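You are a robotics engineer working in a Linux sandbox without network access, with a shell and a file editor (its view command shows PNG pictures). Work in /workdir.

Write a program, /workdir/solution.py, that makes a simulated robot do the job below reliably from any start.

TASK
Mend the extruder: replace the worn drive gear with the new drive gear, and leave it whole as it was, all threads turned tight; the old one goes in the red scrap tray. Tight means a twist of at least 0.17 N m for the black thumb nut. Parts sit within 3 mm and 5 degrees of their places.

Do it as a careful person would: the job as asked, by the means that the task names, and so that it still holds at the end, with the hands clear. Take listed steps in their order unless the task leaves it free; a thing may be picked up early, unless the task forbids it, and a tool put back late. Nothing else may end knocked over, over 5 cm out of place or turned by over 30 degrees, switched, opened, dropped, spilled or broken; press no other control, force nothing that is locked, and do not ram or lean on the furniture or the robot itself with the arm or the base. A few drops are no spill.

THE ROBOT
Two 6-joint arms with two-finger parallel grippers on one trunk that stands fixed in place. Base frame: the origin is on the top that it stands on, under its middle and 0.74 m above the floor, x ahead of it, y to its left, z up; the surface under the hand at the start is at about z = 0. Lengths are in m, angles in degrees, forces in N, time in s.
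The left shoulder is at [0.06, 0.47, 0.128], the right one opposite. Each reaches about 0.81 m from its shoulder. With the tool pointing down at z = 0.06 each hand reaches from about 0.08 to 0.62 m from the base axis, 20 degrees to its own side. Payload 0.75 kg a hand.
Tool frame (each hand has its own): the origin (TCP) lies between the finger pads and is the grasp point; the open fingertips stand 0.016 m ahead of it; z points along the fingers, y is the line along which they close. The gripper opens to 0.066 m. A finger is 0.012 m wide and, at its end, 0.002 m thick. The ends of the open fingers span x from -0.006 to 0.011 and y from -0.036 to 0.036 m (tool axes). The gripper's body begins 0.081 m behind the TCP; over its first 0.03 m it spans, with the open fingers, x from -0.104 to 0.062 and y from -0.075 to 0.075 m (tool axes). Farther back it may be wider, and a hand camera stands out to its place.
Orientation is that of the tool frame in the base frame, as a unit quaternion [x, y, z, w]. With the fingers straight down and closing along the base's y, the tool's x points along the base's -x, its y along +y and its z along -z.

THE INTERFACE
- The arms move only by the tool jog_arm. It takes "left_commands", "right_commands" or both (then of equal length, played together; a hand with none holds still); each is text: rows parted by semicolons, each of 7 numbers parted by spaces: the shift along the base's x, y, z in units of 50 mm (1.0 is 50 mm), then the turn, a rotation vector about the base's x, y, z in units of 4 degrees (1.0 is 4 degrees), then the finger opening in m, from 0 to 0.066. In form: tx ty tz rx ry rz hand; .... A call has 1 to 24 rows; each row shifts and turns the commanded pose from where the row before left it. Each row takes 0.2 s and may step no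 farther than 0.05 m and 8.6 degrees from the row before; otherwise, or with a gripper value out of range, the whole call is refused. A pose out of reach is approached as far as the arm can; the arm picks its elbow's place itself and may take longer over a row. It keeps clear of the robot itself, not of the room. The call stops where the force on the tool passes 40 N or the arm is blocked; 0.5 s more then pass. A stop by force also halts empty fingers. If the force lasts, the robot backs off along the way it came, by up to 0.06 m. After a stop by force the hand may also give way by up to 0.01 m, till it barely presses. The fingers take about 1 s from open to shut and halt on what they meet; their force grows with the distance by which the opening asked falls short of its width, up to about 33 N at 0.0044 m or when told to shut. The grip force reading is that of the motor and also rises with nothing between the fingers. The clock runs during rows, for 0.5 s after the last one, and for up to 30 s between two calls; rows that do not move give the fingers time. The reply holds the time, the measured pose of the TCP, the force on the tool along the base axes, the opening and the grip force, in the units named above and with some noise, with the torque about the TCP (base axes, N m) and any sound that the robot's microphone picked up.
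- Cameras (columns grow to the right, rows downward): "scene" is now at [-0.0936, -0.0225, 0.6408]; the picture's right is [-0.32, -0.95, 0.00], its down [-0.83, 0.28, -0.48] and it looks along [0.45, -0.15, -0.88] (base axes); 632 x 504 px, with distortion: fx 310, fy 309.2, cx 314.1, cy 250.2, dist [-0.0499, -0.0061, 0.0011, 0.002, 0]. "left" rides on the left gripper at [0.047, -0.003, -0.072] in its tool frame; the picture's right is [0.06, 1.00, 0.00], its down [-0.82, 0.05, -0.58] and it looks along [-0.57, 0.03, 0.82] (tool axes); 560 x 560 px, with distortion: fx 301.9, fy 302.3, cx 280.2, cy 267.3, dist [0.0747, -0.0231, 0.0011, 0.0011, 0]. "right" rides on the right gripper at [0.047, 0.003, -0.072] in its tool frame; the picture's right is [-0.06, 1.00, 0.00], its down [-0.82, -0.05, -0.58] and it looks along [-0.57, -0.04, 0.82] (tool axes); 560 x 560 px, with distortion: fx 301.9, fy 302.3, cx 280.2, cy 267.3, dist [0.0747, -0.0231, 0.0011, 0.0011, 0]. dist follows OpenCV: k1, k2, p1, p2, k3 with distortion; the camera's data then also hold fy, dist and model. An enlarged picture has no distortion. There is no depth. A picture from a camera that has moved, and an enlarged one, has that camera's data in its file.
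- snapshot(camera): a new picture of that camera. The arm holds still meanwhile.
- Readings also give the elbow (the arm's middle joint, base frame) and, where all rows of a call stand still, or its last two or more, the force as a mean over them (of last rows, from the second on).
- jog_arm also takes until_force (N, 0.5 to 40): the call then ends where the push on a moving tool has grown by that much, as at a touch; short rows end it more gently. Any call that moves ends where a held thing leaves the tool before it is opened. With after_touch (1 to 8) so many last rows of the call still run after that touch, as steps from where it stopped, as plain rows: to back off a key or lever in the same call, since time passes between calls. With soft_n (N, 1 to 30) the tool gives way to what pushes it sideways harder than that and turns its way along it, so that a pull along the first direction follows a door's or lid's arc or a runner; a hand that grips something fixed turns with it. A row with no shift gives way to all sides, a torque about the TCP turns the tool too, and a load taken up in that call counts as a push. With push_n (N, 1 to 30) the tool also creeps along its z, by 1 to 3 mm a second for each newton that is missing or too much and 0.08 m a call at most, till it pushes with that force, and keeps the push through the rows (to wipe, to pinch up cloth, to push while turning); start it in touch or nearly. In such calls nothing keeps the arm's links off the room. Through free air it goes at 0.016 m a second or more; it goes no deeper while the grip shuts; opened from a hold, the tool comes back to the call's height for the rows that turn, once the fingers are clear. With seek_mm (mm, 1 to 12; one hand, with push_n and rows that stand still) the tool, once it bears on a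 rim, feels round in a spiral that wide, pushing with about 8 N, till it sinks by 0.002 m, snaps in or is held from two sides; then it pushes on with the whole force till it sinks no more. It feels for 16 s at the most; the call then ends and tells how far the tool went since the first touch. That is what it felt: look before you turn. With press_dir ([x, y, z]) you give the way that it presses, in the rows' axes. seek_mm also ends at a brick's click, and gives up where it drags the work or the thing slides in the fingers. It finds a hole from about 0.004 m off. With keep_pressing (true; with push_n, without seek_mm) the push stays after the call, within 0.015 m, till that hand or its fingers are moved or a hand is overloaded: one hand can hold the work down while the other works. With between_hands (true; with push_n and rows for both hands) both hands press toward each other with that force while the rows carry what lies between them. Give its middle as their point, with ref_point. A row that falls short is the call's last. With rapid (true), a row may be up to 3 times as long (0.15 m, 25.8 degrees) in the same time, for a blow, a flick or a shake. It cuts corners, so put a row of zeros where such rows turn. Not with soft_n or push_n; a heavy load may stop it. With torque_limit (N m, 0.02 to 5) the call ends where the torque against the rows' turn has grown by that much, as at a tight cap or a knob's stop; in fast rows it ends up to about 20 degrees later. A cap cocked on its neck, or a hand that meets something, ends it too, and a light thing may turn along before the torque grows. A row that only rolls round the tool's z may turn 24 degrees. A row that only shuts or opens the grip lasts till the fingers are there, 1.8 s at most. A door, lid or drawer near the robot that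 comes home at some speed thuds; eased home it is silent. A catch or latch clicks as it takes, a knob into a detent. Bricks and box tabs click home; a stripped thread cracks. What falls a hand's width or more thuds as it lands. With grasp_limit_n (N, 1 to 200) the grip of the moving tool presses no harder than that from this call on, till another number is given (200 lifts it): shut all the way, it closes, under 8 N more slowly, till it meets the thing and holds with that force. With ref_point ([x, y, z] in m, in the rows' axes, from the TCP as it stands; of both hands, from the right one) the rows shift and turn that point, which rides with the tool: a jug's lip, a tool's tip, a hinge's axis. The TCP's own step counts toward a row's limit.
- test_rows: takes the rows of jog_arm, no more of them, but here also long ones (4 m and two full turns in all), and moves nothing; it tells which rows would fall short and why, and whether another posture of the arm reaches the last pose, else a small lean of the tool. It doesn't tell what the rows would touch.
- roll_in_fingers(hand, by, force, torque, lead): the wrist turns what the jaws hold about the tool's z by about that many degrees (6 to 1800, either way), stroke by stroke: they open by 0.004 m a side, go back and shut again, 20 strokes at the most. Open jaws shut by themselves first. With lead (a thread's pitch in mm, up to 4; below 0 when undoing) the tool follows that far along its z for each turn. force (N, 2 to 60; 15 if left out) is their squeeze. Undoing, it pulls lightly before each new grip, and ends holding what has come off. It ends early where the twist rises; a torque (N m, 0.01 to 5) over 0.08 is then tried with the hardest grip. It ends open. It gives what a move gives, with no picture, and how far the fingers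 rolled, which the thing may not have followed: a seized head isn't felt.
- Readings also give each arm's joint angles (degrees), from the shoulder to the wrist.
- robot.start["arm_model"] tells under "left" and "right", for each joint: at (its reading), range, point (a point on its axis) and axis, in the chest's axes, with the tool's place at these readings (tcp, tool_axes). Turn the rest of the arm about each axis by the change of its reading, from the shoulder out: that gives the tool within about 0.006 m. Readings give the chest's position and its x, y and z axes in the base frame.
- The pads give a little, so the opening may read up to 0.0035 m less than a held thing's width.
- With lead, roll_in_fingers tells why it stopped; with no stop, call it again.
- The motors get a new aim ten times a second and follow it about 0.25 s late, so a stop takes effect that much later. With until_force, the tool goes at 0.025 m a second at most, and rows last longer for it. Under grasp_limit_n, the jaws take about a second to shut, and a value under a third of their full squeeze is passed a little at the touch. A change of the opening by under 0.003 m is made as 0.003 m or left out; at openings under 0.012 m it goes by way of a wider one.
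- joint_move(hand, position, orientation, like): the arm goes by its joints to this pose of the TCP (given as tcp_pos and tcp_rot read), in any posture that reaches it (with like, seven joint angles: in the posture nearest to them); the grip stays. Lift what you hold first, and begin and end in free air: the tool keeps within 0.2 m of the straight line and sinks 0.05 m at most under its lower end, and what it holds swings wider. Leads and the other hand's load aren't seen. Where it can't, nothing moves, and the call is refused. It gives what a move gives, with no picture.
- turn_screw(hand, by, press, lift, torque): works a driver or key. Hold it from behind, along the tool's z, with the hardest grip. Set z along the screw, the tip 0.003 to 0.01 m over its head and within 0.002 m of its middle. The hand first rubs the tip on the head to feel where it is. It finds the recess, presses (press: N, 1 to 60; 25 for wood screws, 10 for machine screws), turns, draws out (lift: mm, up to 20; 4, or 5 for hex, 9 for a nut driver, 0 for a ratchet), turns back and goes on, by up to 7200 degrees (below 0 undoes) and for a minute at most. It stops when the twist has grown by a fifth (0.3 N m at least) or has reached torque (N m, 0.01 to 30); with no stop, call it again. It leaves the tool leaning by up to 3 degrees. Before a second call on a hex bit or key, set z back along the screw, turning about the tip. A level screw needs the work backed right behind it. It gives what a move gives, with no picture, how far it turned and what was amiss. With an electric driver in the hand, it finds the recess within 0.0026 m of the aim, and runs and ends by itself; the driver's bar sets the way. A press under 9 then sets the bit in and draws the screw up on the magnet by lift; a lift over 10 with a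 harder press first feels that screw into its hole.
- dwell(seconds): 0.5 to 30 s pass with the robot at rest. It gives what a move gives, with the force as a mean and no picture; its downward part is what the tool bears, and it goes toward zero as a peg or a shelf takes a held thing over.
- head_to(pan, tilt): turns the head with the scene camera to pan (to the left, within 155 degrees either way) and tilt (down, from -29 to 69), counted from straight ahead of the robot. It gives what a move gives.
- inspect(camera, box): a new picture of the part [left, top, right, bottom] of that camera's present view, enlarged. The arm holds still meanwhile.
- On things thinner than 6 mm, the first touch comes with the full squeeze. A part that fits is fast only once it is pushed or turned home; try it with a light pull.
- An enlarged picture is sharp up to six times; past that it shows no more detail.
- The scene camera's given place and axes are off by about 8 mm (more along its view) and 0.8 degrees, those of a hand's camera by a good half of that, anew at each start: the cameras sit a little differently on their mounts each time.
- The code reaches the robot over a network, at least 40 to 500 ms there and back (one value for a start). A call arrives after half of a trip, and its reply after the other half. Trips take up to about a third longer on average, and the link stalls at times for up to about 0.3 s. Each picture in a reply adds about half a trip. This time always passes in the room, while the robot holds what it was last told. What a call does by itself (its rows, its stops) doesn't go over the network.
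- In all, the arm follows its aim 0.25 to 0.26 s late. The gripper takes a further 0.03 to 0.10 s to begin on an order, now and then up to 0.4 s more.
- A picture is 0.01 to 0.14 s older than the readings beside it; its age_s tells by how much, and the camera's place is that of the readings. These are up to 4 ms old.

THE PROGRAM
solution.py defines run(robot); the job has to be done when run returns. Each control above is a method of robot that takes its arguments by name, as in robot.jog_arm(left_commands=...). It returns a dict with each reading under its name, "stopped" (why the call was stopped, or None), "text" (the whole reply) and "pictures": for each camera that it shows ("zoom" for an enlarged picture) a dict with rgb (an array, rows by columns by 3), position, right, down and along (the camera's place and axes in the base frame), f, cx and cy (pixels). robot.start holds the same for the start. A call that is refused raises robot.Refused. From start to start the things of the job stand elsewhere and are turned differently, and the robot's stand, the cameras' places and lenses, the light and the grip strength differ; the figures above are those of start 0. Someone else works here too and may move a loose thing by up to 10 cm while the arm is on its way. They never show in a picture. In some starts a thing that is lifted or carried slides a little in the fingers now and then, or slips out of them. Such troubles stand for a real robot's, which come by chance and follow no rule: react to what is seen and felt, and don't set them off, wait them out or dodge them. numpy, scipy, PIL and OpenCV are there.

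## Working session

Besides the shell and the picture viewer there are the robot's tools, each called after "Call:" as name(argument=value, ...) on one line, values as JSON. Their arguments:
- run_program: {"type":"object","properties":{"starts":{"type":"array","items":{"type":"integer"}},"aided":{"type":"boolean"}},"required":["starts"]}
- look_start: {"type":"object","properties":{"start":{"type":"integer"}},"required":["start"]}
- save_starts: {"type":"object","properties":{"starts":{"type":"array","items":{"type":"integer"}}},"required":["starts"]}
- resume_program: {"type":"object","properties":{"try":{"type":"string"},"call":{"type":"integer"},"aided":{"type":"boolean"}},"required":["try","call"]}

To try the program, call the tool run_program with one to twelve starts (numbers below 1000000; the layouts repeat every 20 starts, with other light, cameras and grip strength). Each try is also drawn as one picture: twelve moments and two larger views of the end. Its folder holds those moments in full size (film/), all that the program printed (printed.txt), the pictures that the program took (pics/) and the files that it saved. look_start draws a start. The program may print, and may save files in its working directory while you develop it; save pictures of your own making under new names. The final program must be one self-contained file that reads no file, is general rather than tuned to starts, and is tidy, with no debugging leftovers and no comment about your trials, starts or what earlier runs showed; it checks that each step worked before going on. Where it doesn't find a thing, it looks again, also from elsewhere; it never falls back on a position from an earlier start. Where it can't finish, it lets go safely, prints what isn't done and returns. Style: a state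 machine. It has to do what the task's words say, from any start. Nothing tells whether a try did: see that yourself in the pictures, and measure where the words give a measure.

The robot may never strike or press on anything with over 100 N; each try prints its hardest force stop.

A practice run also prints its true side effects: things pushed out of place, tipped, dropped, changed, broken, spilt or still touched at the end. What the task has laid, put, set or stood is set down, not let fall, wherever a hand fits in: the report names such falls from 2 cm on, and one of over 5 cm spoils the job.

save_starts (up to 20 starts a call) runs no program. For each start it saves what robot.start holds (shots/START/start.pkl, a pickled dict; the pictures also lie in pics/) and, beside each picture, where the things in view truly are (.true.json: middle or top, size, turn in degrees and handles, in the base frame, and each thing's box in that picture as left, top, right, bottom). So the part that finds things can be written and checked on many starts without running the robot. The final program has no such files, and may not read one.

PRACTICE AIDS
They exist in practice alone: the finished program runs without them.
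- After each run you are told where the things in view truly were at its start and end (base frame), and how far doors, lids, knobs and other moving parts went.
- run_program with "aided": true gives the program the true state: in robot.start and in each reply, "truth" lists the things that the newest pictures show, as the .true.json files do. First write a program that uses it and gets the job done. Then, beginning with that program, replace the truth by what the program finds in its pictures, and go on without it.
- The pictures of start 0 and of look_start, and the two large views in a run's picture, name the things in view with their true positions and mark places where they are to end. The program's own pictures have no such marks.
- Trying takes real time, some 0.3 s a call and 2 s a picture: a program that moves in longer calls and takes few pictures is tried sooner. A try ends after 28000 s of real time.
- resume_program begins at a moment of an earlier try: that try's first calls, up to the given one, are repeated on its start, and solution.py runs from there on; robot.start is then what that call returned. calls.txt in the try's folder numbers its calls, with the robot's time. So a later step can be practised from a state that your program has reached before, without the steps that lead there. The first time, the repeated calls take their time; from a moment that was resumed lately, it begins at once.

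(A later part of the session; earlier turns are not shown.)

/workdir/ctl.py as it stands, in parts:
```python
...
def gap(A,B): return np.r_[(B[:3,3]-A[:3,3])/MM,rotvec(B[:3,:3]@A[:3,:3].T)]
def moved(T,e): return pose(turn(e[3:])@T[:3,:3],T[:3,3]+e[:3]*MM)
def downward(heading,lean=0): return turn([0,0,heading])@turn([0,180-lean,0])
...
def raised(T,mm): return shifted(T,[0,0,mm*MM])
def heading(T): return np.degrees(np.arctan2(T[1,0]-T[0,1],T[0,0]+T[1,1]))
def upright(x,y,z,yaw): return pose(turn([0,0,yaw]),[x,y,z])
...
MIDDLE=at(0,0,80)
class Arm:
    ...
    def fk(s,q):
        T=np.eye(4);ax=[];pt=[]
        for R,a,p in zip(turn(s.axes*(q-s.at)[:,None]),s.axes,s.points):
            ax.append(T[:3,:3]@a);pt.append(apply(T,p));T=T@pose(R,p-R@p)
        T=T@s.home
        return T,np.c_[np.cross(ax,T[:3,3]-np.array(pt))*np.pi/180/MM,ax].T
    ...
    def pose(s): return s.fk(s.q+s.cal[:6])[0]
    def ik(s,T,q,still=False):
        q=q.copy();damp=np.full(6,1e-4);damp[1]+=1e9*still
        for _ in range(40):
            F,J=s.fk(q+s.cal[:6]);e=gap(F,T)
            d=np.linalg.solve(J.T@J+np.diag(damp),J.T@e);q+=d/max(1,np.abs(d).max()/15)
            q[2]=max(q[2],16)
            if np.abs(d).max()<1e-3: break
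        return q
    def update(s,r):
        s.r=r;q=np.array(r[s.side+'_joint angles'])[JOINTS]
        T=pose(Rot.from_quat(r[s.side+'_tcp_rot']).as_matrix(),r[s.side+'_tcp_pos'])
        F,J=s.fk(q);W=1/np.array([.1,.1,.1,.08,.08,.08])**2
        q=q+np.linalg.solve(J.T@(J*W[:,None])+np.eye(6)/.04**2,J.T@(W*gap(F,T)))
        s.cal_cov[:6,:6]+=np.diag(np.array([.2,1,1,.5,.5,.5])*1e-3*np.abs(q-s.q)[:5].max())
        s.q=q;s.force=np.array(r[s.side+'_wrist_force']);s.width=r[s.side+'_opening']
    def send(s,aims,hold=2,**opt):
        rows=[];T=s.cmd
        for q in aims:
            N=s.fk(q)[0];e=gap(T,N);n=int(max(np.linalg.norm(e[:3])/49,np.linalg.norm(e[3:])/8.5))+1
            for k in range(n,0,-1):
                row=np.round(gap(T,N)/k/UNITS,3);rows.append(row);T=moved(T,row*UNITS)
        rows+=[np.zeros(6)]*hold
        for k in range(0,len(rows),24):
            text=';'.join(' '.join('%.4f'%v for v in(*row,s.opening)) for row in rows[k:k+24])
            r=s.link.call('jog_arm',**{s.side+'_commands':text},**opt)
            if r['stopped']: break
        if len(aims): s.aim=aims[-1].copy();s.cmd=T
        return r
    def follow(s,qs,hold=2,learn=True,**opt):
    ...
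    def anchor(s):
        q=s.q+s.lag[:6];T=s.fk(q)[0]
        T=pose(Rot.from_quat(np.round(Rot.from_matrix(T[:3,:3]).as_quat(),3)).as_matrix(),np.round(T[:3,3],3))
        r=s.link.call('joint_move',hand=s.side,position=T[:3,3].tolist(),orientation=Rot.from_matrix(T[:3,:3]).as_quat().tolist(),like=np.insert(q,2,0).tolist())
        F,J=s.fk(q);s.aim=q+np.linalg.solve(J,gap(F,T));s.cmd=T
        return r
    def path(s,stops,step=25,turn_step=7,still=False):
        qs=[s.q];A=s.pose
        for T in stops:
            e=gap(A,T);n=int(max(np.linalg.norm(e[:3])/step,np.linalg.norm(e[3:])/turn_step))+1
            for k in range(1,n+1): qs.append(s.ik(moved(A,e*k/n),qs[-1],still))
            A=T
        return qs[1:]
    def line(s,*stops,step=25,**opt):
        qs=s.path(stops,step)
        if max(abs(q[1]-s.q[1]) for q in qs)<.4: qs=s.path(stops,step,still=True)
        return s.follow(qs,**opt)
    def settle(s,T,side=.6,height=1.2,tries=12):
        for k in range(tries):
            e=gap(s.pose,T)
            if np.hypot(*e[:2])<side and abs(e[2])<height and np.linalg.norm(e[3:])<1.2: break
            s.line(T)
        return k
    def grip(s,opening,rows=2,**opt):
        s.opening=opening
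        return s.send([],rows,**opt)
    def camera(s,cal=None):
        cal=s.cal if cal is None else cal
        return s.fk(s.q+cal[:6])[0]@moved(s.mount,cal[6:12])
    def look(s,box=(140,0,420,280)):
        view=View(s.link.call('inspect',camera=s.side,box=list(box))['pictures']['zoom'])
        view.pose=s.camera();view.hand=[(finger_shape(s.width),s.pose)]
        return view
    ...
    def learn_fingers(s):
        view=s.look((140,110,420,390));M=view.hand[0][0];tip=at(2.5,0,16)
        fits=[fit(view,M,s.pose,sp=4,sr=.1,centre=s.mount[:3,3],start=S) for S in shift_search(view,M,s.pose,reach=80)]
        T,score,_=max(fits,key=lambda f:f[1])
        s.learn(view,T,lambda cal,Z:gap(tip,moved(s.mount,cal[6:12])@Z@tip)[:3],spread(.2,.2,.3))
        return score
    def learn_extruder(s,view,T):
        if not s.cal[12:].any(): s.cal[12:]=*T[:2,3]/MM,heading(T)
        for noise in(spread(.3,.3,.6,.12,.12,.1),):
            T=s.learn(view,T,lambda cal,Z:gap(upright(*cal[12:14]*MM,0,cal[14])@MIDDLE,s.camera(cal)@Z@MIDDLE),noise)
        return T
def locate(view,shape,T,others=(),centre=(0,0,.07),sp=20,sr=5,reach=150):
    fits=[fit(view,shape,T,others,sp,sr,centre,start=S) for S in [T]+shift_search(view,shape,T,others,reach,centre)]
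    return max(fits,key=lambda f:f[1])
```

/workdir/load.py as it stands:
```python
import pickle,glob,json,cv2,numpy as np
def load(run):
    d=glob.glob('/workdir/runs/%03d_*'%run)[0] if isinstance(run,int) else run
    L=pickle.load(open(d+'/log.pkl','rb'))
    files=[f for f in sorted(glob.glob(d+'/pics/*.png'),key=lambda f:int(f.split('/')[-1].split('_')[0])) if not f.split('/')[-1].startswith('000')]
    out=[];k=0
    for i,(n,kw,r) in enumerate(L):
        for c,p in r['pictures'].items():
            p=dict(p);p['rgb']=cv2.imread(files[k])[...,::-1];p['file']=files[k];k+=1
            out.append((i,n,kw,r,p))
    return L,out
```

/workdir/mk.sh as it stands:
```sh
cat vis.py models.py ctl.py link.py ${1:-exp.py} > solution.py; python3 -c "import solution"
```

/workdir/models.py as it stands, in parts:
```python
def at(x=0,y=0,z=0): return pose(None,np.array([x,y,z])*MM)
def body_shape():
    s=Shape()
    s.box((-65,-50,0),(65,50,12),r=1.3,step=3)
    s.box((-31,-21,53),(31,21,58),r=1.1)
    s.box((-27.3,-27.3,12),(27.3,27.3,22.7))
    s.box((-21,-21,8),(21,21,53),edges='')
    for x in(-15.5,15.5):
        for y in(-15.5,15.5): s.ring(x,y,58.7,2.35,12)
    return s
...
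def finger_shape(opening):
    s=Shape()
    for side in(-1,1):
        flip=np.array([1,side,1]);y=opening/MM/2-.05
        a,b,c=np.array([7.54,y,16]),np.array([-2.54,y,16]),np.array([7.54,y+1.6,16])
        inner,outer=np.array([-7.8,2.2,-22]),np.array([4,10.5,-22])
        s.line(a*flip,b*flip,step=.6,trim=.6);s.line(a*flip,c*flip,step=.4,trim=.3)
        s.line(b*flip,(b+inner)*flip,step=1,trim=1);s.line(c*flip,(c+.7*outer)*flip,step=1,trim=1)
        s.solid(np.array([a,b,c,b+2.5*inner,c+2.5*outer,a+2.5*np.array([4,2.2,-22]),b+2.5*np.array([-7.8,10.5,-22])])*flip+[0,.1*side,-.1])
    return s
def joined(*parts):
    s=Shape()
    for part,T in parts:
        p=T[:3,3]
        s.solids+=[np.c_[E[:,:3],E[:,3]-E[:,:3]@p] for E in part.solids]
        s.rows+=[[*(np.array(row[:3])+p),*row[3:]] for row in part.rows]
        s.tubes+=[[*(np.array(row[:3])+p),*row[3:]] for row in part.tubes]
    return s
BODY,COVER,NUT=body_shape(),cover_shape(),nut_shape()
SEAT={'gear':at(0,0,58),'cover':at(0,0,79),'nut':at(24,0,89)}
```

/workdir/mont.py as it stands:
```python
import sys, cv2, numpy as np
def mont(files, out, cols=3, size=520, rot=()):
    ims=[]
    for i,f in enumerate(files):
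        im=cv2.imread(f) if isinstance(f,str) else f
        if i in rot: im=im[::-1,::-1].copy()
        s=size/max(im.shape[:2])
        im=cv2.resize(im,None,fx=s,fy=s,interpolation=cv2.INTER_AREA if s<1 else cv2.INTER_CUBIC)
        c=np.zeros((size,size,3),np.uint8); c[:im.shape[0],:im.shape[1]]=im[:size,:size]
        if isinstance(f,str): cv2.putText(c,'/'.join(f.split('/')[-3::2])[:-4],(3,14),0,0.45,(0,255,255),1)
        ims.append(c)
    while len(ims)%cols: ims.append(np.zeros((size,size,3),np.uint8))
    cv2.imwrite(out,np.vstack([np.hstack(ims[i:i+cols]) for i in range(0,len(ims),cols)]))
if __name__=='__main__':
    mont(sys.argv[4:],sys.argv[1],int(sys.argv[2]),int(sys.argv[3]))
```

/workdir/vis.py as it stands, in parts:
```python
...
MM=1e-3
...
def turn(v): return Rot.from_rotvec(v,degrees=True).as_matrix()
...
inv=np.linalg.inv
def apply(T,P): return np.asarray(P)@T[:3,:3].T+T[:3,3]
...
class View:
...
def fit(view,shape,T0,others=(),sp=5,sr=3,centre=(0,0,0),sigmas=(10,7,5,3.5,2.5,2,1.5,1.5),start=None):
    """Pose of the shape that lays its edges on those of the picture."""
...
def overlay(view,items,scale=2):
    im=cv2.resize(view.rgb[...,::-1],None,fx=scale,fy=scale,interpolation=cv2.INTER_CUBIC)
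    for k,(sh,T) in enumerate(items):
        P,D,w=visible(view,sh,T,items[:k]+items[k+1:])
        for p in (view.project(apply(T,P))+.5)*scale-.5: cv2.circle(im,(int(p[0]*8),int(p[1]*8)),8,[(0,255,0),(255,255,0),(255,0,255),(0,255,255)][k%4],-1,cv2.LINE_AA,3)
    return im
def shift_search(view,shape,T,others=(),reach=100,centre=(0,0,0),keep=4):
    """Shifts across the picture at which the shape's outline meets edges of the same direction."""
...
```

View /workdir/tmp/a.png

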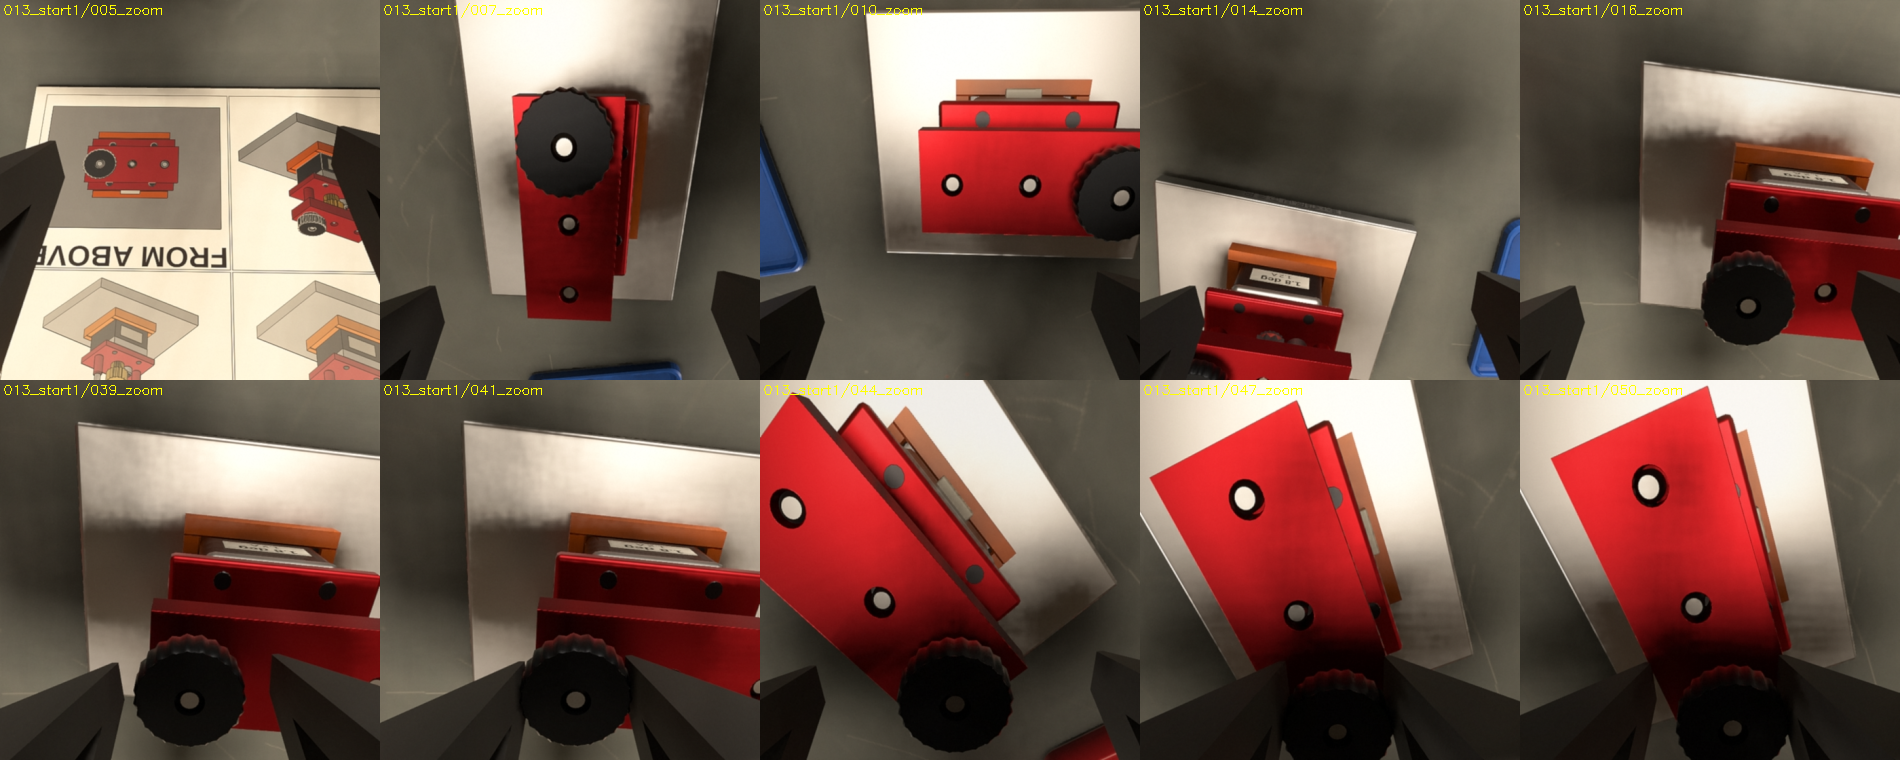

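```bash
cd /workdir; cat > dev.py <<'EOF'
import types,json,glob,time,pickle
for f in('vis.py','models.py','ctl.py'): exec(open(f).read())
from load import load
from mont import mont
np.set_printoptions(precision=2, suppress=True, linewidth=170)
def start(k): return pickle.load(open('shots/%d/start.pkl'%k,'rb'))
def things(k): return {t['name']:t for t in json.load(open(glob.glob('shots/%d/pics/*scene*.true.json'%k)[0]))['things']}
def arm(k,h): return Arm(types.SimpleNamespace(robot=types.SimpleNamespace(start=start(k))),h)
def true_pose(k,name='extruder'):
    t=things(k)[name];return upright(*t['centre'][:2],t['foot_top_z'][0],t['yaw'])
def views(run):
    L,pics=load(run);out=[]
    for i,n,kw,r,p in pics:
        if n!='inspect' or kw['camera']=='scene': continue
        v=View(p);d=r['dev'][kw['camera']];v.pose=d['cam'];v.hand=[(finger_shape(d['width']),d['pose'])];v.d=d;v.i=i;v.side=kw['camera'];v.file=p['file'];out.append(v)
    return L,out
EOF
cat > an9.py <<'EOF'
exec(open('dev.py').read())
L,V=views(13);E=true_pose(1)
WHOLE=joined((BODY,at()),(COVER,SEAT['cover']),(NUT,SEAT['nut']))
v=V[1];ims=[overlay(v,[(WHOLE,E)],1)]
for dy in(-8,-4,0,4,8):
    T0=E@pose(turn([0,0,dy]))
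    t=time.time();fits=[fit(v,WHOLE,T0,v.hand,20,5,(0,0,.07),start=S) for S in shift_search(v,WHOLE,T0,v.hand,150,(0,0,.07))]
    print(dy,[round(f[1],2) for f in fits],time.time()-t)
    T=max(fits,key=lambda f:f[1])[0];ims.append(overlay(v,[(WHOLE,T)],1));print(gap(E@MIDDLE,T@MIDDLE))
mont(ims,'tmp/a.png',3,560)
EOF
python3 an9.py
```

```text
-8 [0.21, 0.19, 0.48, 0.23] 0.24976778030395508
[ -1.31 -11.53  -1.09  -1.05   3.82  -4.82]
-4 [0.44, 0.77, 0.23, 0.18] 0.1728217601776123
[ -0.85 -11.27  -1.89  -0.7    4.53  -3.7 ]
0 [0.46, 0.19, 0.29, 0.29] 0.17537736892700195
[ -1.79 -16.46  -0.71   1.99   3.92  -3.59]
4 [0.21, 0.15, 0.16, 0.31] 0.18335700035095215
[ 2.44  9.52 -0.15  0.72  3.75 -3.31]
8 [0.15, 0.12, 0.14, 0.09] 0.21694374084472656
[ -3.58 -16.28  -3.01  -1.08   0.81   2.63]
```

View /workdir/tmp/a.png

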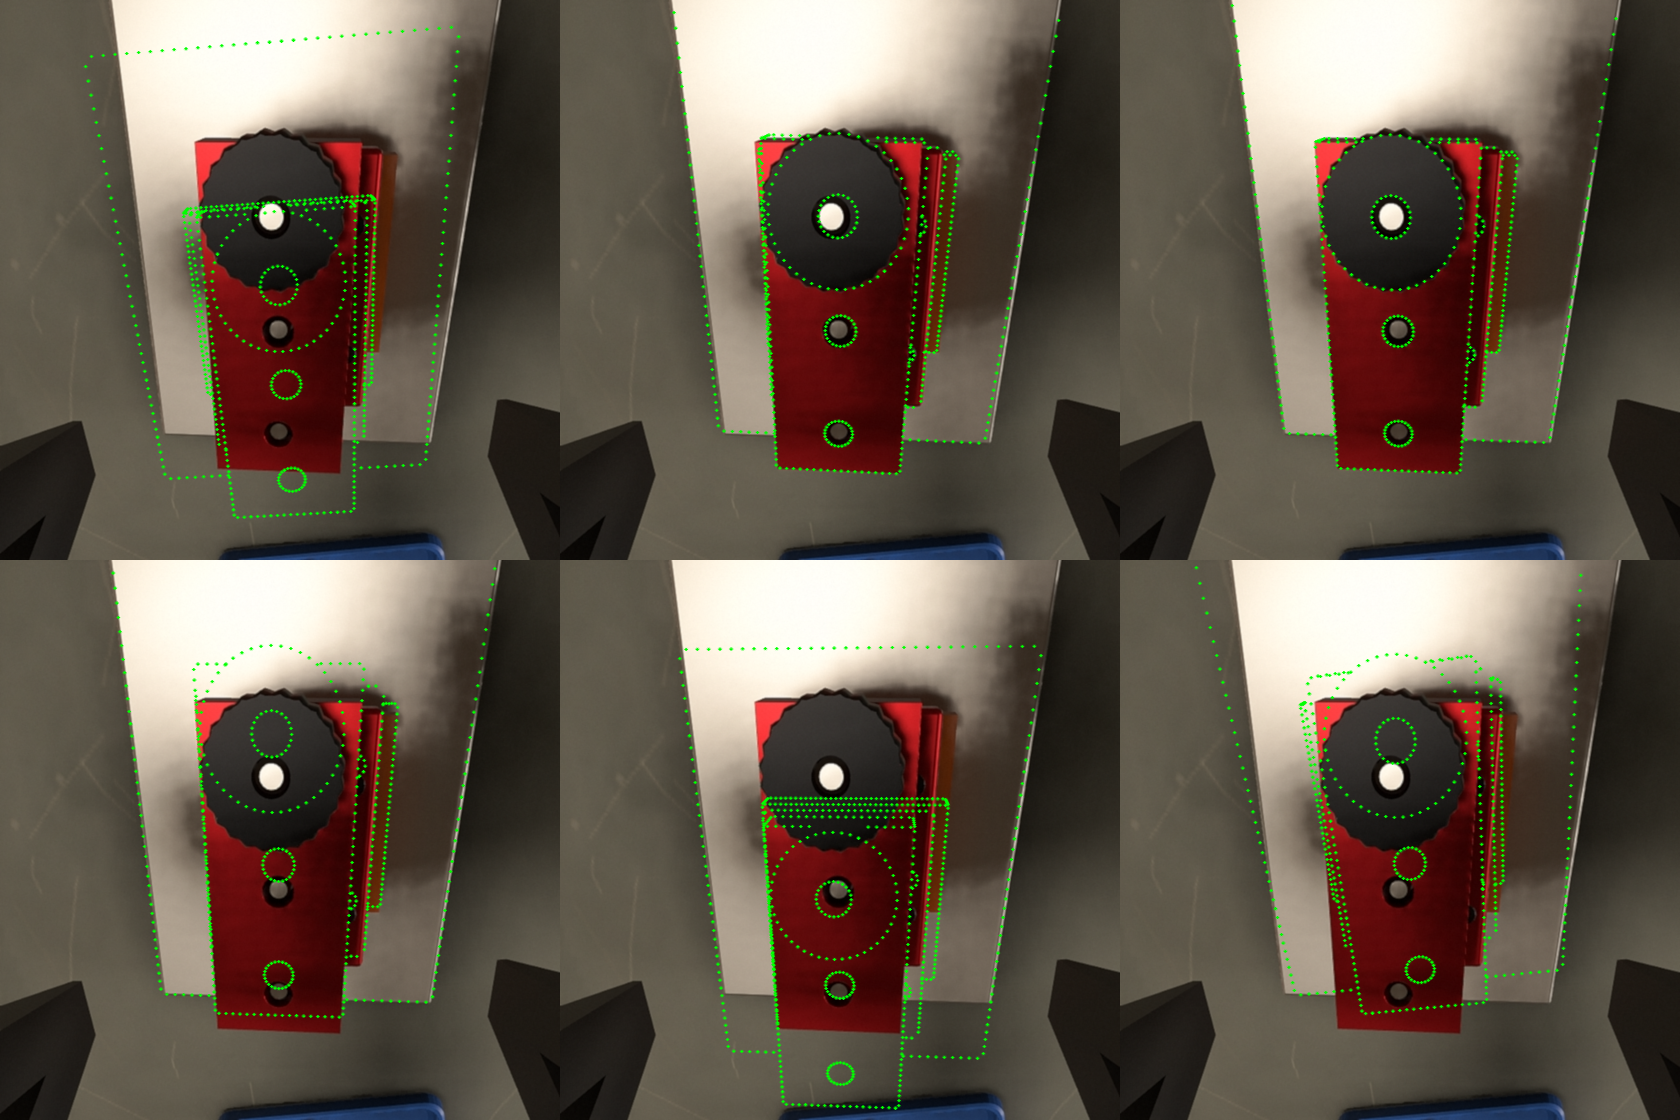

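```bash
cd /workdir; python3 - <<'EOF'
s=open('ctl.py').read()
s=s[:s.index('def locate')]+'''def locate(view,shape,T0,others=(),centre=(0,0,.07),sp=20,sr=5,reach=150,good=.68,tries=15):
    rng=np.random.default_rng(0);C=pose(None,centre)
    best=fit(view,shape,T0,others,sp,sr,centre)
    for k in range(tries):
        if best[1]>good: break
        T=best[0] if k%3==2 else T0@C@pose(turn(rng.normal(size=3)*sr*[.4,.4,.8]*(k>0)))@inv(C)
        fits=[fit(view,shape,T0,others,sp,sr,centre,start=S) for S in shift_search(view,shape,T,others,reach,centre)]
        best=max(fits+[best],key=lambda f:f[1])
    return fit(view,shape,T0,others,sp,sr,centre,(3,2,1.5,1.5),best[0])
'''
open('ctl.py','w').write(s)
EOF
cat > an9.py <<'EOF'
exec(open('dev.py').read())
from scipy.optimize import least_squares
L,V=views(13);E=true_pose(1);A=arm(1,'right')
WHOLE=joined((BODY,at()),(COVER,SEAT['cover']),(NUT,SEAT['nut']))
A.cal[:12]=[2.48,-0.49,0.4,-3.89,-2.83,-0.94,0,-.5,-2,0,0,0]
D=[];F=[]
for k,v in enumerate(V):
    A.q=v.d['q'];v.pose=A.camera();v.hand=[(finger_shape(v.d['width']),A.pose)]
    if k not in(6,8,9):
        M=v.hand[0][0];T,sc,_=fit(v,M,A.pose,sp=4,sr=.1,centre=A.mount[:3,3]);F.append(inv(v.pose)@T);print('f',sc,gap(at(2.5,0,16),inv(A.pose)@T@at(2.5,0,16)))
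    if k:
        T,sc,_=locate(v,WHOLE,E,v.hand);print(k,sc,gap(E@MIDDLE,T@MIDDLE),A.q)
        if k<6:D.append((A.q,inv(v.pose)@T))
def res(x,show=False):
    out=[];C=moved(A.mount,x[6:12])
    for q,X in D:
        g=gap(moved(E@MIDDLE,np.r_[x[13:15],0,0,0,x[15]]),A.fk(q+x[:6])[0]@C@X@MIDDLE);out+=list(g/[.3,.3,.5,.12,.12,.1])
        if show: print(g)
    for Z in F[:1]: out+=list((apply(C@Z,[.0025,0,.016])*1e3-[x[12],0,16])/.2)
    return np.r_[out,x[:6]/3,x[6:9]/4,x[9:12]/.5,x[13:]/.5]
s=least_squares(res,np.zeros(16));print(s.x);res(s.x,True)
print(np.sqrt(np.diag(inv(s.jac.T@s.jac))))
EOF
python3 an9.py
```

```text
f 0.9039425728160141 [-0.06  0.03  0.13 -0.05 -0.    0.08]
f 0.910643857331319 [-0.07  0.05  0.18 -0.05 -0.    0.08]
1 0.7705376385257422 [-0.08  1.39  0.77  0.69 -0.06  0.02] [ 69.2   30.4   62.22  -0.    88.3  -14.62]
f 0.8201624295640058 [-0.03  0.02  0.25 -0.04 -0.    0.05]
2 0.8300310912148194 [-1.9  -0.27  0.84 -0.1   0.76  0.06] [  69.43   30.56   60.71    4.     87.62 -104.59]
f 0.8530932518255349 [-0.09  0.07  0.17 -0.03  0.    0.06]
3 0.7413330269096964 [ 1.44 -0.92  0.98  0.11 -0.88  0.03] [74.53 30.02 62.23  2.9  89.13 69.21]
f 0.9024737287494266 [-0.01  0.05  0.21 -0.04 -0.    0.06]
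4 0.711671314659285 [ 1.97  0.36  0.87  0.45 -0.76  0.07] [65.93 23.91 76.3   3.9  82.39 65.71]
f 0.893362010344657 [-0.1   0.06  0.43 -0.01 -0.01  0.  ]
5 0.6967581184714866 [ 1.92  0.12  0.8   0.27 -0.73  0.04] [65.52 26.6  75.42  4.39 80.11 66.08]
6 0.6633157382422576 [ 1.94  0.19  0.93  0.33 -0.79  0.06] [65.51 26.56 75.51  4.2  80.32 66.09]
f 0.8130655464722364 [-0.27  0.01  0.71 -0.04 -0.    0.07]
7 0.701743237732755 [-0.7  -0.7   0.84 -0.31  0.06 -0.06] [  66.41   26.     76.9     3.31   79.8  -155.69]
8 0.6206810610166751 [ 0.5  -1.59  0.2  -0.16  0.41  0.1 ] [  66.49   27.09   75.12    2.6    80.1  -175.4 ]
9 0.6127337507724961 [ 0.59 -1.21  0.48 -0.51  0.42  0.04] [  67.21   26.71   75.92    1.91   79.4  -176.59]
[ 2.44 -0.47  0.53 -3.8  -2.95 -1.77 -0.08 -0.28 -2.68  0.16  0.7  -0.06  3.45  0.05 -0.18  0.87]
[-0.1  -0.15  0.1  -0.08 -0.1  -0.04]
[-0.03  0.12  0.27  0.01  0.1  -0.  ]
[-0.   -0.34 -0.47 -0.18 -0.14  0.02]
[-0.09  0.28 -0.04  0.24  0.02  0.05]
[0.25 0.02 0.01 0.08 0.04 0.02]
[0.07 0.12 0.21 0.06 0.13 0.54 0.22 0.43 0.2  0.06 0.06 0.49 0.26 0.5  0.48 0.24]
```

```bash
cd /workdir; python3 - <<'EOF'
s=open('models.py').read()
s=s.replace("np.array([7.54,y,16]),np.array([-2.54,y,16]),np.array([7.54,y+1.6,16])","np.array([PAD+5.04,y,16]),np.array([PAD-5.04,y,16]),np.array([PAD+5.04,y+1.6,16])")
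s=s.replace("def body_shape","PAD=3.5\ndef body_shape")
open('models.py','w').write(s)
s=open('ctl.py').read()
s=s.replace("tip=at(2.5,0,16)","tip=at(PAD,0,16)")
open('ctl.py','w').write(s)
EOF
cat > link.py <<'EOF'
import pickle,os,copy,glob,types
np.set_printoptions(precision=2, suppress=True, linewidth=160)
RESUME=None
class Link:
    def __init__(s,robot):
        s.robot=robot;s.log=[];s.snaps=[];s.mem={}
        if RESUME:
            d=glob.glob('/workdir/runs/%03d_*'%RESUME[0])[0];s.snaps=pickle.load(open(d+'/snaps.pkl','rb'))[:RESUME[1]+1];sn=s.snaps.pop();s.arms={};s.mem=sn['mem']
            for h,v in sn['arms'].items():
                a=s.arms[h]=Arm.__new__(Arm);vars(a).update(v);a.link=s
        else: s.arms={h:Arm(s,h) for h in('left','right')}
    def snap(s): s.snaps.append(copy.deepcopy(dict(mem=s.mem,arms={h:{k:v for k,v in vars(a).items() if k not in('link','r')} for h,a in s.arms.items()})))
    def call(s,name,**kw):
        s.snap()
        r=getattr(s.robot,name)(**kw)
        for a in s.arms.values():
            if a.side+'_tcp_pos' in r: a.update(r)
        d={k:v for k,v in r.items() if k!='pictures'}
        d['pictures']={k:{a:b for a,b in v.items() if a!='rgb'} for k,v in r.get('pictures',{}).items()}
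        d['dev']={h:dict(q=a.q,aim=a.aim,pose=a.pose,lag=a.lag,cal=a.cal.copy(),cam=a.camera(),width=a.width) for h,a in s.arms.items()}
        s.log.append((name,kw,d));s.last=r
        return r
    @property
    def n(s): return len(s.snaps)
    def save(s):
        s.snap();pickle.dump(s.log,open('log.pkl','wb'));pickle.dump(s.snaps,open('snaps.pkl','wb'))
def truth(r,name):
    for t in r.get('truth',[]):
        if t['name']==name: return t
def brief(r,name):
    t=truth(r,name);return t and (t['centre'],t['yaw'],t['tilt'])
def said(r): return ' | '.join(l for l in r['text'].split('\n') if not l.startswith(('left','right','chest','head')))
def run(robot):
    K=Link(robot)
    try: main(K)
    finally: K.save()
EOF
cat > exp.py <<'EOF'
def main(K):
    A=K.arms['right'];L=K.arms['left']
    print(A.range[5],np.cross(A.home[:3,3]-A.points[5],A.axes[5])*1e3)
    e=truth(K.robot.start,'extruder'); c=np.array(e['centre']); yaw=e['yaw'];E=upright(c[0],c[1],0,yaw)
    for a in (A,L): a.anchor()
    L.line(pose(downward(-60),[0.2,0.33,0.2]))
    print('fingers',A.learn_fingers(),A.cal[6:12])
    WHOLE=joined((BODY,at()),(COVER,SEAT['cover']))
    def see():
        v=A.look();T,sc,_=locate(v,WHOLE,E,v.hand+[(NUT,E@SEAT['nut'])])
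        if sc>.6: T=A.learn_extruder(v,T)
        print('%.2f'%sc,gap(upright(c[0],c[1],0,yaw)@MIDDLE,T@MIDDLE));return T
    for h in(yaw+180,yaw+270,yaw+90):
        A.line(pose(downward(h),[c[0],c[1],.15]));E=see()
    print(A.cal[:12])
    h0=yaw+90+A.q[5]  # heading at which the roll joint is 0
    z=0
    def G(h,z): return pose(downward(h0+h),apply(E@SEAT['nut'],[0,0,.0195+z*MM]))@at(-2.5)
    A.opening=.036
    A.line(G(-150,20),step=30);E=see();A.line(G(-150,0),step=5)
    for k in range(8):
        n=A.settle(G(-150,z),.8,1.2)
        A.grip(0,1);w=A.width
        r=A.follow(A.path([G(h,z+(h+150)/360) for h in np.linspace(-150,150,41)[1:]],turn_step=8),learn=False);z+=300/360
        print(K.n,n,w,A.width,r['stopped'],gap(A.pose,G(150,z)),A.q[5])
        v=A.look();print(brief(K.last,'black thumb nut'),brief(K.last,'extruder'))
        A.grip(.036,3)
        A.follow(A.path([G(h,z) for h in np.linspace(150,-150,41)],turn_step=8))
    K.mem.update(E=E,h0=h0,z=z)
EOF
sh mk.sh
```

```text
(no output)
```

Call:
run_program(starts=[1], aided=true)

```text
start 1: the program ran to its end; ended at 348 s after 231 calls; force stops 3, the hardest at 43 N; side effects: extruder set leaflet on the floor; picture: runs/014_start1/film.png
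truly, at the start (base frame, m): extruder middle [0.238, 0.0, 0.051], turned -96.0 degrees; new drive gear middle [0.234, 0.17, 0.016], turned -86.0 degrees; extruder cover middle [0.238, 0.0, 0.084], turned -96.0 degrees; black thumb nut middle [0.236, -0.024, 0.096], turned -96.0 degrees; scrap top [0.24, -0.185, 0.004], turned -105.0 degrees; extruder leaflet middle [0.476, -0.073, 0.133], turned -90.0 degrees; red scrap tray middle [0.24, -0.185, 0.013], turned -105.0 degrees; blue parts tray middle [0.234, 0.17, 0.006], turned -86.0 degrees; teal refill coil middle [0.45, 0.42, 0.018], turned -172.0 degrees
truly, at the end (base frame, m): extruder middle [0.311, 0.025, 0.051], turned -57.0 degrees; new drive gear middle [0.234, 0.17, 0.016], turned -86.0 degrees; extruder cover middle [0.311, 0.025, 0.084], turned -57.0 degrees; black thumb nut middle [0.324, 0.005, 0.096], turned -60.0 degrees; scrap top [0.24, -0.185, 0.004], turned -105.0 degrees; blue parts tray middle [0.234, 0.17, 0.006], turned -86.0 degrees; teal refill coil middle [0.45, 0.42, 0.018], turned -172.0 degrees; red scrap tray middle [0.24, -0.185, 0.013], turned -105.0 degrees
[-175.  175.] [-0.04  0.06 -0.  ]
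fingers 0.9033039470036331 [ 1.06 -0.49 -2.1   0.01 -0.    0.01]
0.74 [18.94 -9.48  0.81  0.01  0.01 -3.6 ]
0.82 [15.26 -4.8   0.42 -0.01  0.04 -2.04]
0.77 [12.9  -3.27  0.02 -0.03  0.06 -1.59]
[ 0.88  0.01 -0.38 -3.69 -2.54 -0.91  0.11 -0.44 -2.56  0.08  0.6  -0.01]
0.79 [12.73 -3.03  0.06 -0.01  0.02 -1.45]
40 11 0.0 0.0 None [ -63.28   -0.44  -25.86   42.41  106.19 -122.5 ] 107.89052133291477
([0.318, -0.001, 0.096], -61.0, 0) ([0.306, 0.02, 0.051], -61.0, 0)
79 11 0.0 0.0 None [-311.7  -144.9    40.1   -10.28  100.91  -64.86] 173.29212168914123
([0.318, -0.001, 0.096], -66.0, 0) ([0.307, 0.02, 0.051], -62.0, 0)
108 11 0.0 0.0 None [-348.76  -79.7    83.55    0.89   75.19  -81.23] -143.30031936565172
([0.324, 0.005, 0.096], -60.0, 0) ([0.311, 0.025, 0.051], -57.0, 0)
139 11 0.0 0.0 None [ 220.76  -94.05  -22.01   12.32   -3.93 -102.56] 21.920756044785406
([0.324, 0.005, 0.096], -60.0, 0) ([0.311, 0.025, 0.051], -57.0, 0)
161 11 0.0 0.0 None [ 262.27  -83.19  -74.24    3.19   -5.29 -111.73] 17.98791910525492
([0.324, 0.005, 0.096], -60.0, 0) ([0.311, 0.025, 0.051], -57.0, 0)
182 11 0.0 0.0 None [ 263.88  -80.74  -68.65    2.88   -7.21 -112.44] 17.493800215211703
([0.324, 0.005, 0.096], -60.0, 0) ([0.311, 0.025, 0.051], -57.0, 0)
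203 11 0.0 0.0 None [ 264.66  -79.16  -65.82    3.53   -8.4  -113.79] 16.413058237803366
([0.324, 0.005, 0.096], -60.0, 0) ([0.311, 0.025, 0.051], -57.0, 0)
225 11 0.0 0.0 None [ 268.92  -85.25  -52.72   -8.36  -15.72 -123.09] 9.801236350024523
([0.324, 0.005, 0.096], -60.0, 0) ([0.311, 0.025, 0.051], -57.0, 0)
```

```bash
cd /workdir; python3 - <<'EOF'
s=open('ctl.py').read()
a=s.index("    def path(");b=s.index("    def line(")
s=s[:a]+'''    def solve(s,T,q,still=False):
        q=s.ik(T,q,still);q[5]=(q[5]+180)%360-180
        return q
    def path(s,stops,step=25,still=False):
        qs=[s.q];p=s.pose[:3,3]
        for T in stops:
            q0=qs[-1];q1=s.solve(T,q0,still);way=T[:3,3]-p
            if abs(q1[5])>172: raise ValueError('roll')
            n=int(max(np.linalg.norm(way)/MM/step,np.abs(q1-q0).max()/8))+1
            for u in np.arange(1,n)/n:
                q=q0+u*(q1-q0);qs.append(s.ik(pose(s.fk(q+s.cal[:6])[0][:3,:3],p+u*way),q,still))
            qs.append(q1);p=T[:3,3]
        return qs[1:]
'''+s[b:]
s=s.replace("            if r['stopped']: break\n","            if r['stopped']: raise ValueError(r['stopped'])\n")
open('ctl.py','w').write(s)
s=open('exp.py').read()
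s=s.replace(",turn_step=8","").replace("z+=300/360","z+=300/360;assert A.width>.02")
open('exp.py','w').write(s)
EOF
sh mk.sh
```

```text
(no output)
```

Call:
run_program(starts=[1], aided=true)

```text
start 1: the program ran to its end; ended at 250 s after 92 calls; force stops 0; side effects: none; picture: runs/015_start1/film.png
truly, at the start (base frame, m): extruder middle [0.238, 0.0, 0.051], turned -96.0 degrees; new drive gear middle [0.234, 0.17, 0.016], turned -86.0 degrees; extruder cover middle [0.238, 0.0, 0.084], turned -96.0 degrees; black thumb nut middle [0.236, -0.024, 0.096], turned -96.0 degrees; scrap top [0.24, -0.185, 0.004], turned -105.0 degrees; extruder leaflet middle [0.476, -0.073, 0.133], turned -90.0 degrees; red scrap tray middle [0.24, -0.185, 0.013], turned -105.0 degrees; blue parts tray middle [0.234, 0.17, 0.006], turned -86.0 degrees; teal refill coil middle [0.45, 0.42, 0.018], turned -172.0 degrees
truly, at the end (base frame, m): extruder middle [0.238, 0.0, 0.051], turned -96.0 degrees; new drive gear middle [0.234, 0.17, 0.016], turned -86.0 degrees; extruder cover middle [0.238, 0.0, 0.084], turned -96.0 degrees; black thumb nut middle [0.236, -0.025, 0.102], turned 140.0 degrees; scrap top [0.24, -0.185, 0.004], turned -105.0 degrees; red scrap tray middle [0.24, -0.185, 0.013], turned -105.0 degrees; blue parts tray middle [0.234, 0.17, 0.006], turned -86.0 degrees; extruder leaflet middle [0.476, -0.073, 0.133], turned -90.0 degrees; teal refill coil middle [0.45, 0.42, 0.018], turned -172.0 degrees
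[-175.  175.] [-0.04  0.06 -0.  ]
fingers 0.9034187489148238 [ 1.06 -0.49 -2.1   0.01 -0.    0.01]
0.75 [18.72 -9.25  0.79  0.01  0.01 -3.51]
0.85 [15.3  -4.59  0.38 -0.01  0.05 -1.99]
0.83 [14.2  -3.96  0.15 -0.01 -0.01 -1.94]
[ 0.68  0.01 -0.33 -3.63 -2.54 -0.8   0.06 -0.41 -2.6   0.09  0.64 -0.01]
0.74 [20.54 -7.08 -0.03  0.07  0.1  -1.42]
17 0 0.0238 0.0238 None [-0.38 -0.14 -0.51  0.07  0.07  0.77] -150.70725946148139
([0.236, -0.024, 0.096], -157.0, 0) ([0.238, 0.0, 0.051], -96.0, 0)
31 7 0.023 0.023 None [-0.38 -0.04  0.59  0.16  0.01  0.2 ] -151.2916652251581
([0.236, -0.024, 0.097], 145.0, 0) ([0.238, 0.0, 0.051], -96.0, 0)
42 4 0.0234 0.0234 None [-0.06 -0.05 -0.99  0.08  0.16  0.39] -150.99937294090196
([0.236, -0.024, 0.098], 83.0, 0) ([0.238, 0.0, 0.051], -96.0, 0)
51 2 0.0238 0.0238 None [ 0.29  0.54 -0.63  0.28 -0.14  0.41] -151.0977903414553
([0.236, -0.024, 0.099], 23.0, 0) ([0.238, 0.0, 0.051], -96.0, 0)
60 2 0.023 0.023 None [ 0.12  0.46  0.2   0.22 -0.21  0.59] -150.98759218925423
([0.236, -0.024, 0.1], -35.0, 0) ([0.238, 0.0, 0.051], -96.0, 0)
67 0 0.0234 0.023 None [-0.2   0.15 -0.84  0.34 -0.27  0.88] -150.7175305041975
([0.236, -0.024, 0.101], -98.0, 0) ([0.238, 0.0, 0.051], -96.0, 0)
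77 3 0.0238 0.0238 None [-0.04  0.27 -0.74  0.18 -0.21  0.69] -150.9054393328386
([0.236, -0.024, 0.101], -160.0, 0) ([0.238, 0.0, 0.051], -96.0, 0)
88 4 0.0234 0.0234 None [-0.83  0.26 -0.71  0.15 -0.28  0.32] -151.4005179478294
([0.236, -0.025, 0.102], 140.0, 0) ([0.238, 0.0, 0.051], -96.0, 0)
```

```bash
cd /workdir; cat > exp.py <<'EOF'
RESUME=(15,92)
def main(K):
    A=K.arms['right'];E,h0,z=[K.mem[k] for k in('E','h0','z')]
    def G(h,z): return pose(downward(h0+h),apply(E@SEAT['nut'],[0,0,.0195+z*MM]))@at(-2.5)
    for k in range(10):
        n=A.settle(G(-150,z),.8,1.2)
        A.grip(0,1);w=A.width
        r=A.follow(A.path([G(h,z+(h+150)/360) for h in np.linspace(-150,150,41)[1:]]),learn=False);z+=300/360
        p0=A.pose;f0=A.force
        A.line(G(150,z+8),learn=False);up=gap(p0,A.pose)
        v=A.look();print(K.n,n,'%.1f'%z,A.width,up[:3],A.force-f0,brief(K.last,'black thumb nut'))
        if up[2]>5: break
        A.line(G(150,z),learn=False)
        A.grip(.036,3)
        A.follow(A.path([G(h,z) for h in np.linspace(150,-150,41)]))
    K.mem.update(z=z)
EOF
sh mk.sh
```

```text
(no output)
```

Call:
resume_program(try="015_start1", call=92, aided=true)

```text
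start 1: the program ran to its end; ended at 264 s after 5 calls; force stops 0; side effects: ex nut is still touched; picture: runs/016_start1/film.png
truly, at the start (base frame, m): extruder middle [0.238, 0.0, 0.051], turned -96.0 degrees; new drive gear middle [0.234, 0.17, 0.016], turned -86.0 degrees; extruder cover middle [0.238, 0.0, 0.084], turned -96.0 degrees; black thumb nut middle [0.236, -0.024, 0.096], turned -96.0 degrees; scrap top [0.24, -0.185, 0.004], turned -105.0 degrees; extruder leaflet middle [0.476, -0.073, 0.133], turned -90.0 degrees; red scrap tray middle [0.24, -0.185, 0.013], turned -105.0 degrees; blue parts tray middle [0.234, 0.17, 0.006], turned -86.0 degrees; teal refill coil middle [0.45, 0.42, 0.018], turned -172.0 degrees
truly, at the end (base frame, m): extruder middle [0.238, 0.0, 0.051], turned -96.0 degrees; new drive gear middle [0.234, 0.17, 0.016], turned -86.0 degrees; extruder cover middle [0.238, 0.0, 0.084], turned -96.0 degrees; black thumb nut middle [0.236, -0.024, 0.11], turned 80.0 degrees; worn drive gear middle [0.238, 0.0, 0.068], turned -96.0 degrees; scrap top [0.24, -0.185, 0.004], turned -105.0 degrees; red scrap tray middle [0.24, -0.185, 0.013], turned -105.0 degrees; blue parts tray middle [0.234, 0.17, 0.006], turned -86.0 degrees; extruder leaflet middle [0.476, -0.073, 0.133], turned -90.0 degrees; teal refill coil middle [0.45, 0.42, 0.018], turned -172.0 degrees
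97 0 7.5 0.023 [0.32 0.89 6.96] [ -7.9 -20.9  -9.7] ([0.236, -0.024, 0.11], 80.0, 0)
```

```bash
cd /workdir; cat > exp.py <<'EOF'
RESUME=(16,97)
def main(K):
    A=K.arms['right'];E,h0,z=[K.mem[k] for k in('E','h0','z')];yaw=heading(E)
    def st(tag,*names): print(K.n,tag,A.width,A.force,[brief(K.last,n) for n in names])
    A.line(raised(A.pose,25),step=8);A.look();A.look((175,150,385,360));st('nut up','black thumb nut')
    P=pose(downward(70),[.14,-.2,.0195])
    A.line(raised(P,130),raised(P,15),step=30);A.look((175,150,385,360));A.line(raised(P,-3),step=5);print(gap(A.pose,P))
    A.grip(.04,3);A.look((175,150,385,360));st('nut down','black thumb nut')
    A.line(raised(P,30));A.look();A.line(raised(P,130))
    WHOLE=joined((BODY,at()),(COVER,SEAT['cover']))
    A.opening=.05
    G=pose(downward(yaw+180),apply(E,[0,0,.079+.016]))@at(-PAD)
    A.line(raised(G,55));v=A.look();E,sc,_=locate(v,WHOLE,E,v.hand);print(sc)
    G=pose(downward(yaw+180),apply(E,[0,0,.079+.016]))@at(-PAD)
    A.line(raised(G,20),G,step=8);print(A.settle(G));A.look();A.grip(0,1);A.look();st('cover gripped','extruder cover')
    for dz in(5,10,20,40):
        A.line(raised(G,dz),step=5);print(gap(G,A.pose),A.force)
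    A.look();A.look((105,80,455,430));st('cover up','extruder cover','worn drive gear','extruder')
    P=pose(downward(70),[.13,-.27,.0165])
    A.line(raised(P,130),raised(P,15),step=30);A.look((105,80,455,430));A.line(raised(P,-3),step=5);print(gap(A.pose,P))
    A.grip(.05,3);st('cover down');A.line(raised(P,40));A.look();st('','extruder cover');A.line(raised(P,140))
    A.opening=.066
    for h,back,z in((0,0,.13),(90,0,.13),(180,0,.13),(270,0,.13),(270,25,.125),(225,25,.125),(135,25,.125),(90,25,.125)):
        A.line(pose(downward(yaw+h),apply(E,[0,0,z]))@at(back));A.look() if not back else A.look((140,100,420,380))
    K.mem.update(E=E)
EOF
sh mk.sh
```

```text
(no output)
```

Call:
resume_program(try="016_start1", call=97, aided=true)

```text
start 1: the program ran to its end; ended at 344 s after 52 calls; force stops 0; side effects: none; picture: runs/017_start1/film.png
truly, at the start (base frame, m): extruder middle [0.238, 0.0, 0.051], turned -96.0 degrees; new drive gear middle [0.234, 0.17, 0.016], turned -86.0 degrees; extruder cover middle [0.238, 0.0, 0.084], turned -96.0 degrees; black thumb nut middle [0.236, -0.024, 0.096], turned -96.0 degrees; scrap top [0.24, -0.185, 0.004], turned -105.0 degrees; extruder leaflet middle [0.476, -0.073, 0.133], turned -90.0 degrees; red scrap tray middle [0.24, -0.185, 0.013], turned -105.0 degrees; blue parts tray middle [0.234, 0.17, 0.006], turned -86.0 degrees; teal refill coil middle [0.45, 0.42, 0.018], turned -172.0 degrees
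truly, at the end (base frame, m): extruder middle [0.238, 0.0, 0.051], turned -96.0 degrees; new drive gear middle [0.234, 0.17, 0.016], turned -86.0 degrees; extruder cover middle [0.116, -0.27, 0.005], turned -108.0 degrees; black thumb nut middle [0.125, -0.198, 0.007], turned -70.0 degrees; worn drive gear middle [0.238, 0.0, 0.068], turned -96.0 degrees; scrap top [0.24, -0.185, 0.004], turned -105.0 degrees; blue parts tray middle [0.234, 0.17, 0.006], turned -86.0 degrees; red scrap tray middle [0.24, -0.185, 0.013], turned -105.0 degrees; extruder leaflet middle [0.476, -0.073, 0.133], turned -90.0 degrees; teal refill coil middle [0.45, 0.42, 0.018], turned -172.0 degrees
100 nut up 0.023 [-1.9 -0.8 -8.4] [([0.237, -0.022, 0.134], 80.0, 0)]
[-1.65  0.53 -1.04 -0.11  0.19  0.48]
106 nut down 0.04 [2.2 1.  6.3] [([0.125, -0.198, 0.007], -70.0, 0)]
0.7325590223057151
5
120 cover gripped 0.0295 [2.9 8.7 3.7] [([0.238, 0.0, 0.084], -96.0, 0)]
[-0.08 -0.27  3.79 -0.36  0.05 -0.02] [ -6.4 -17.4  -6. ]
[ 0.09 -0.09  6.68 -0.42  0.09 -0.04] [ 2.6  5.8 -3.6]
[ 0.87 -0.13 15.24 -0.42  0.16 -0.06] [ 4.3  5.9 -5.6]
[ 1.62  2.08 41.12  0.39 -0.19  0.08] [ 0.2 -3.  -9.4]
126 cover up 0.0295 [ 0.2 -3.  -9.4] [([0.24, 0.003, 0.125], -96.0, 1), ([0.238, 0.0, 0.068], -96.0, 0), ([0.238, 0.0, 0.051], -96.0, 0)]
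[-0.82  1.61 -0.04  0.04  0.1   0.09]
130 cover down 0.0475 [ 14.8 -10.1  28.5] []
132  0.0504 [ 1.3 -0.6 -9.7] [([0.116, -0.27, 0.005], -108.0, 0)]
```

```bash
cd /workdir; ls runs/017_start1/pics/*.png | wc -l; python3 mont.py tmp/a.png 4 480 $(ls runs/017_start1/pics/*zoom.png | head -12);python3 mont.py tmp/b.png 4 500 $(ls runs/017_start1/pics/*zoom.png | tail -8)
```

```text
21
```

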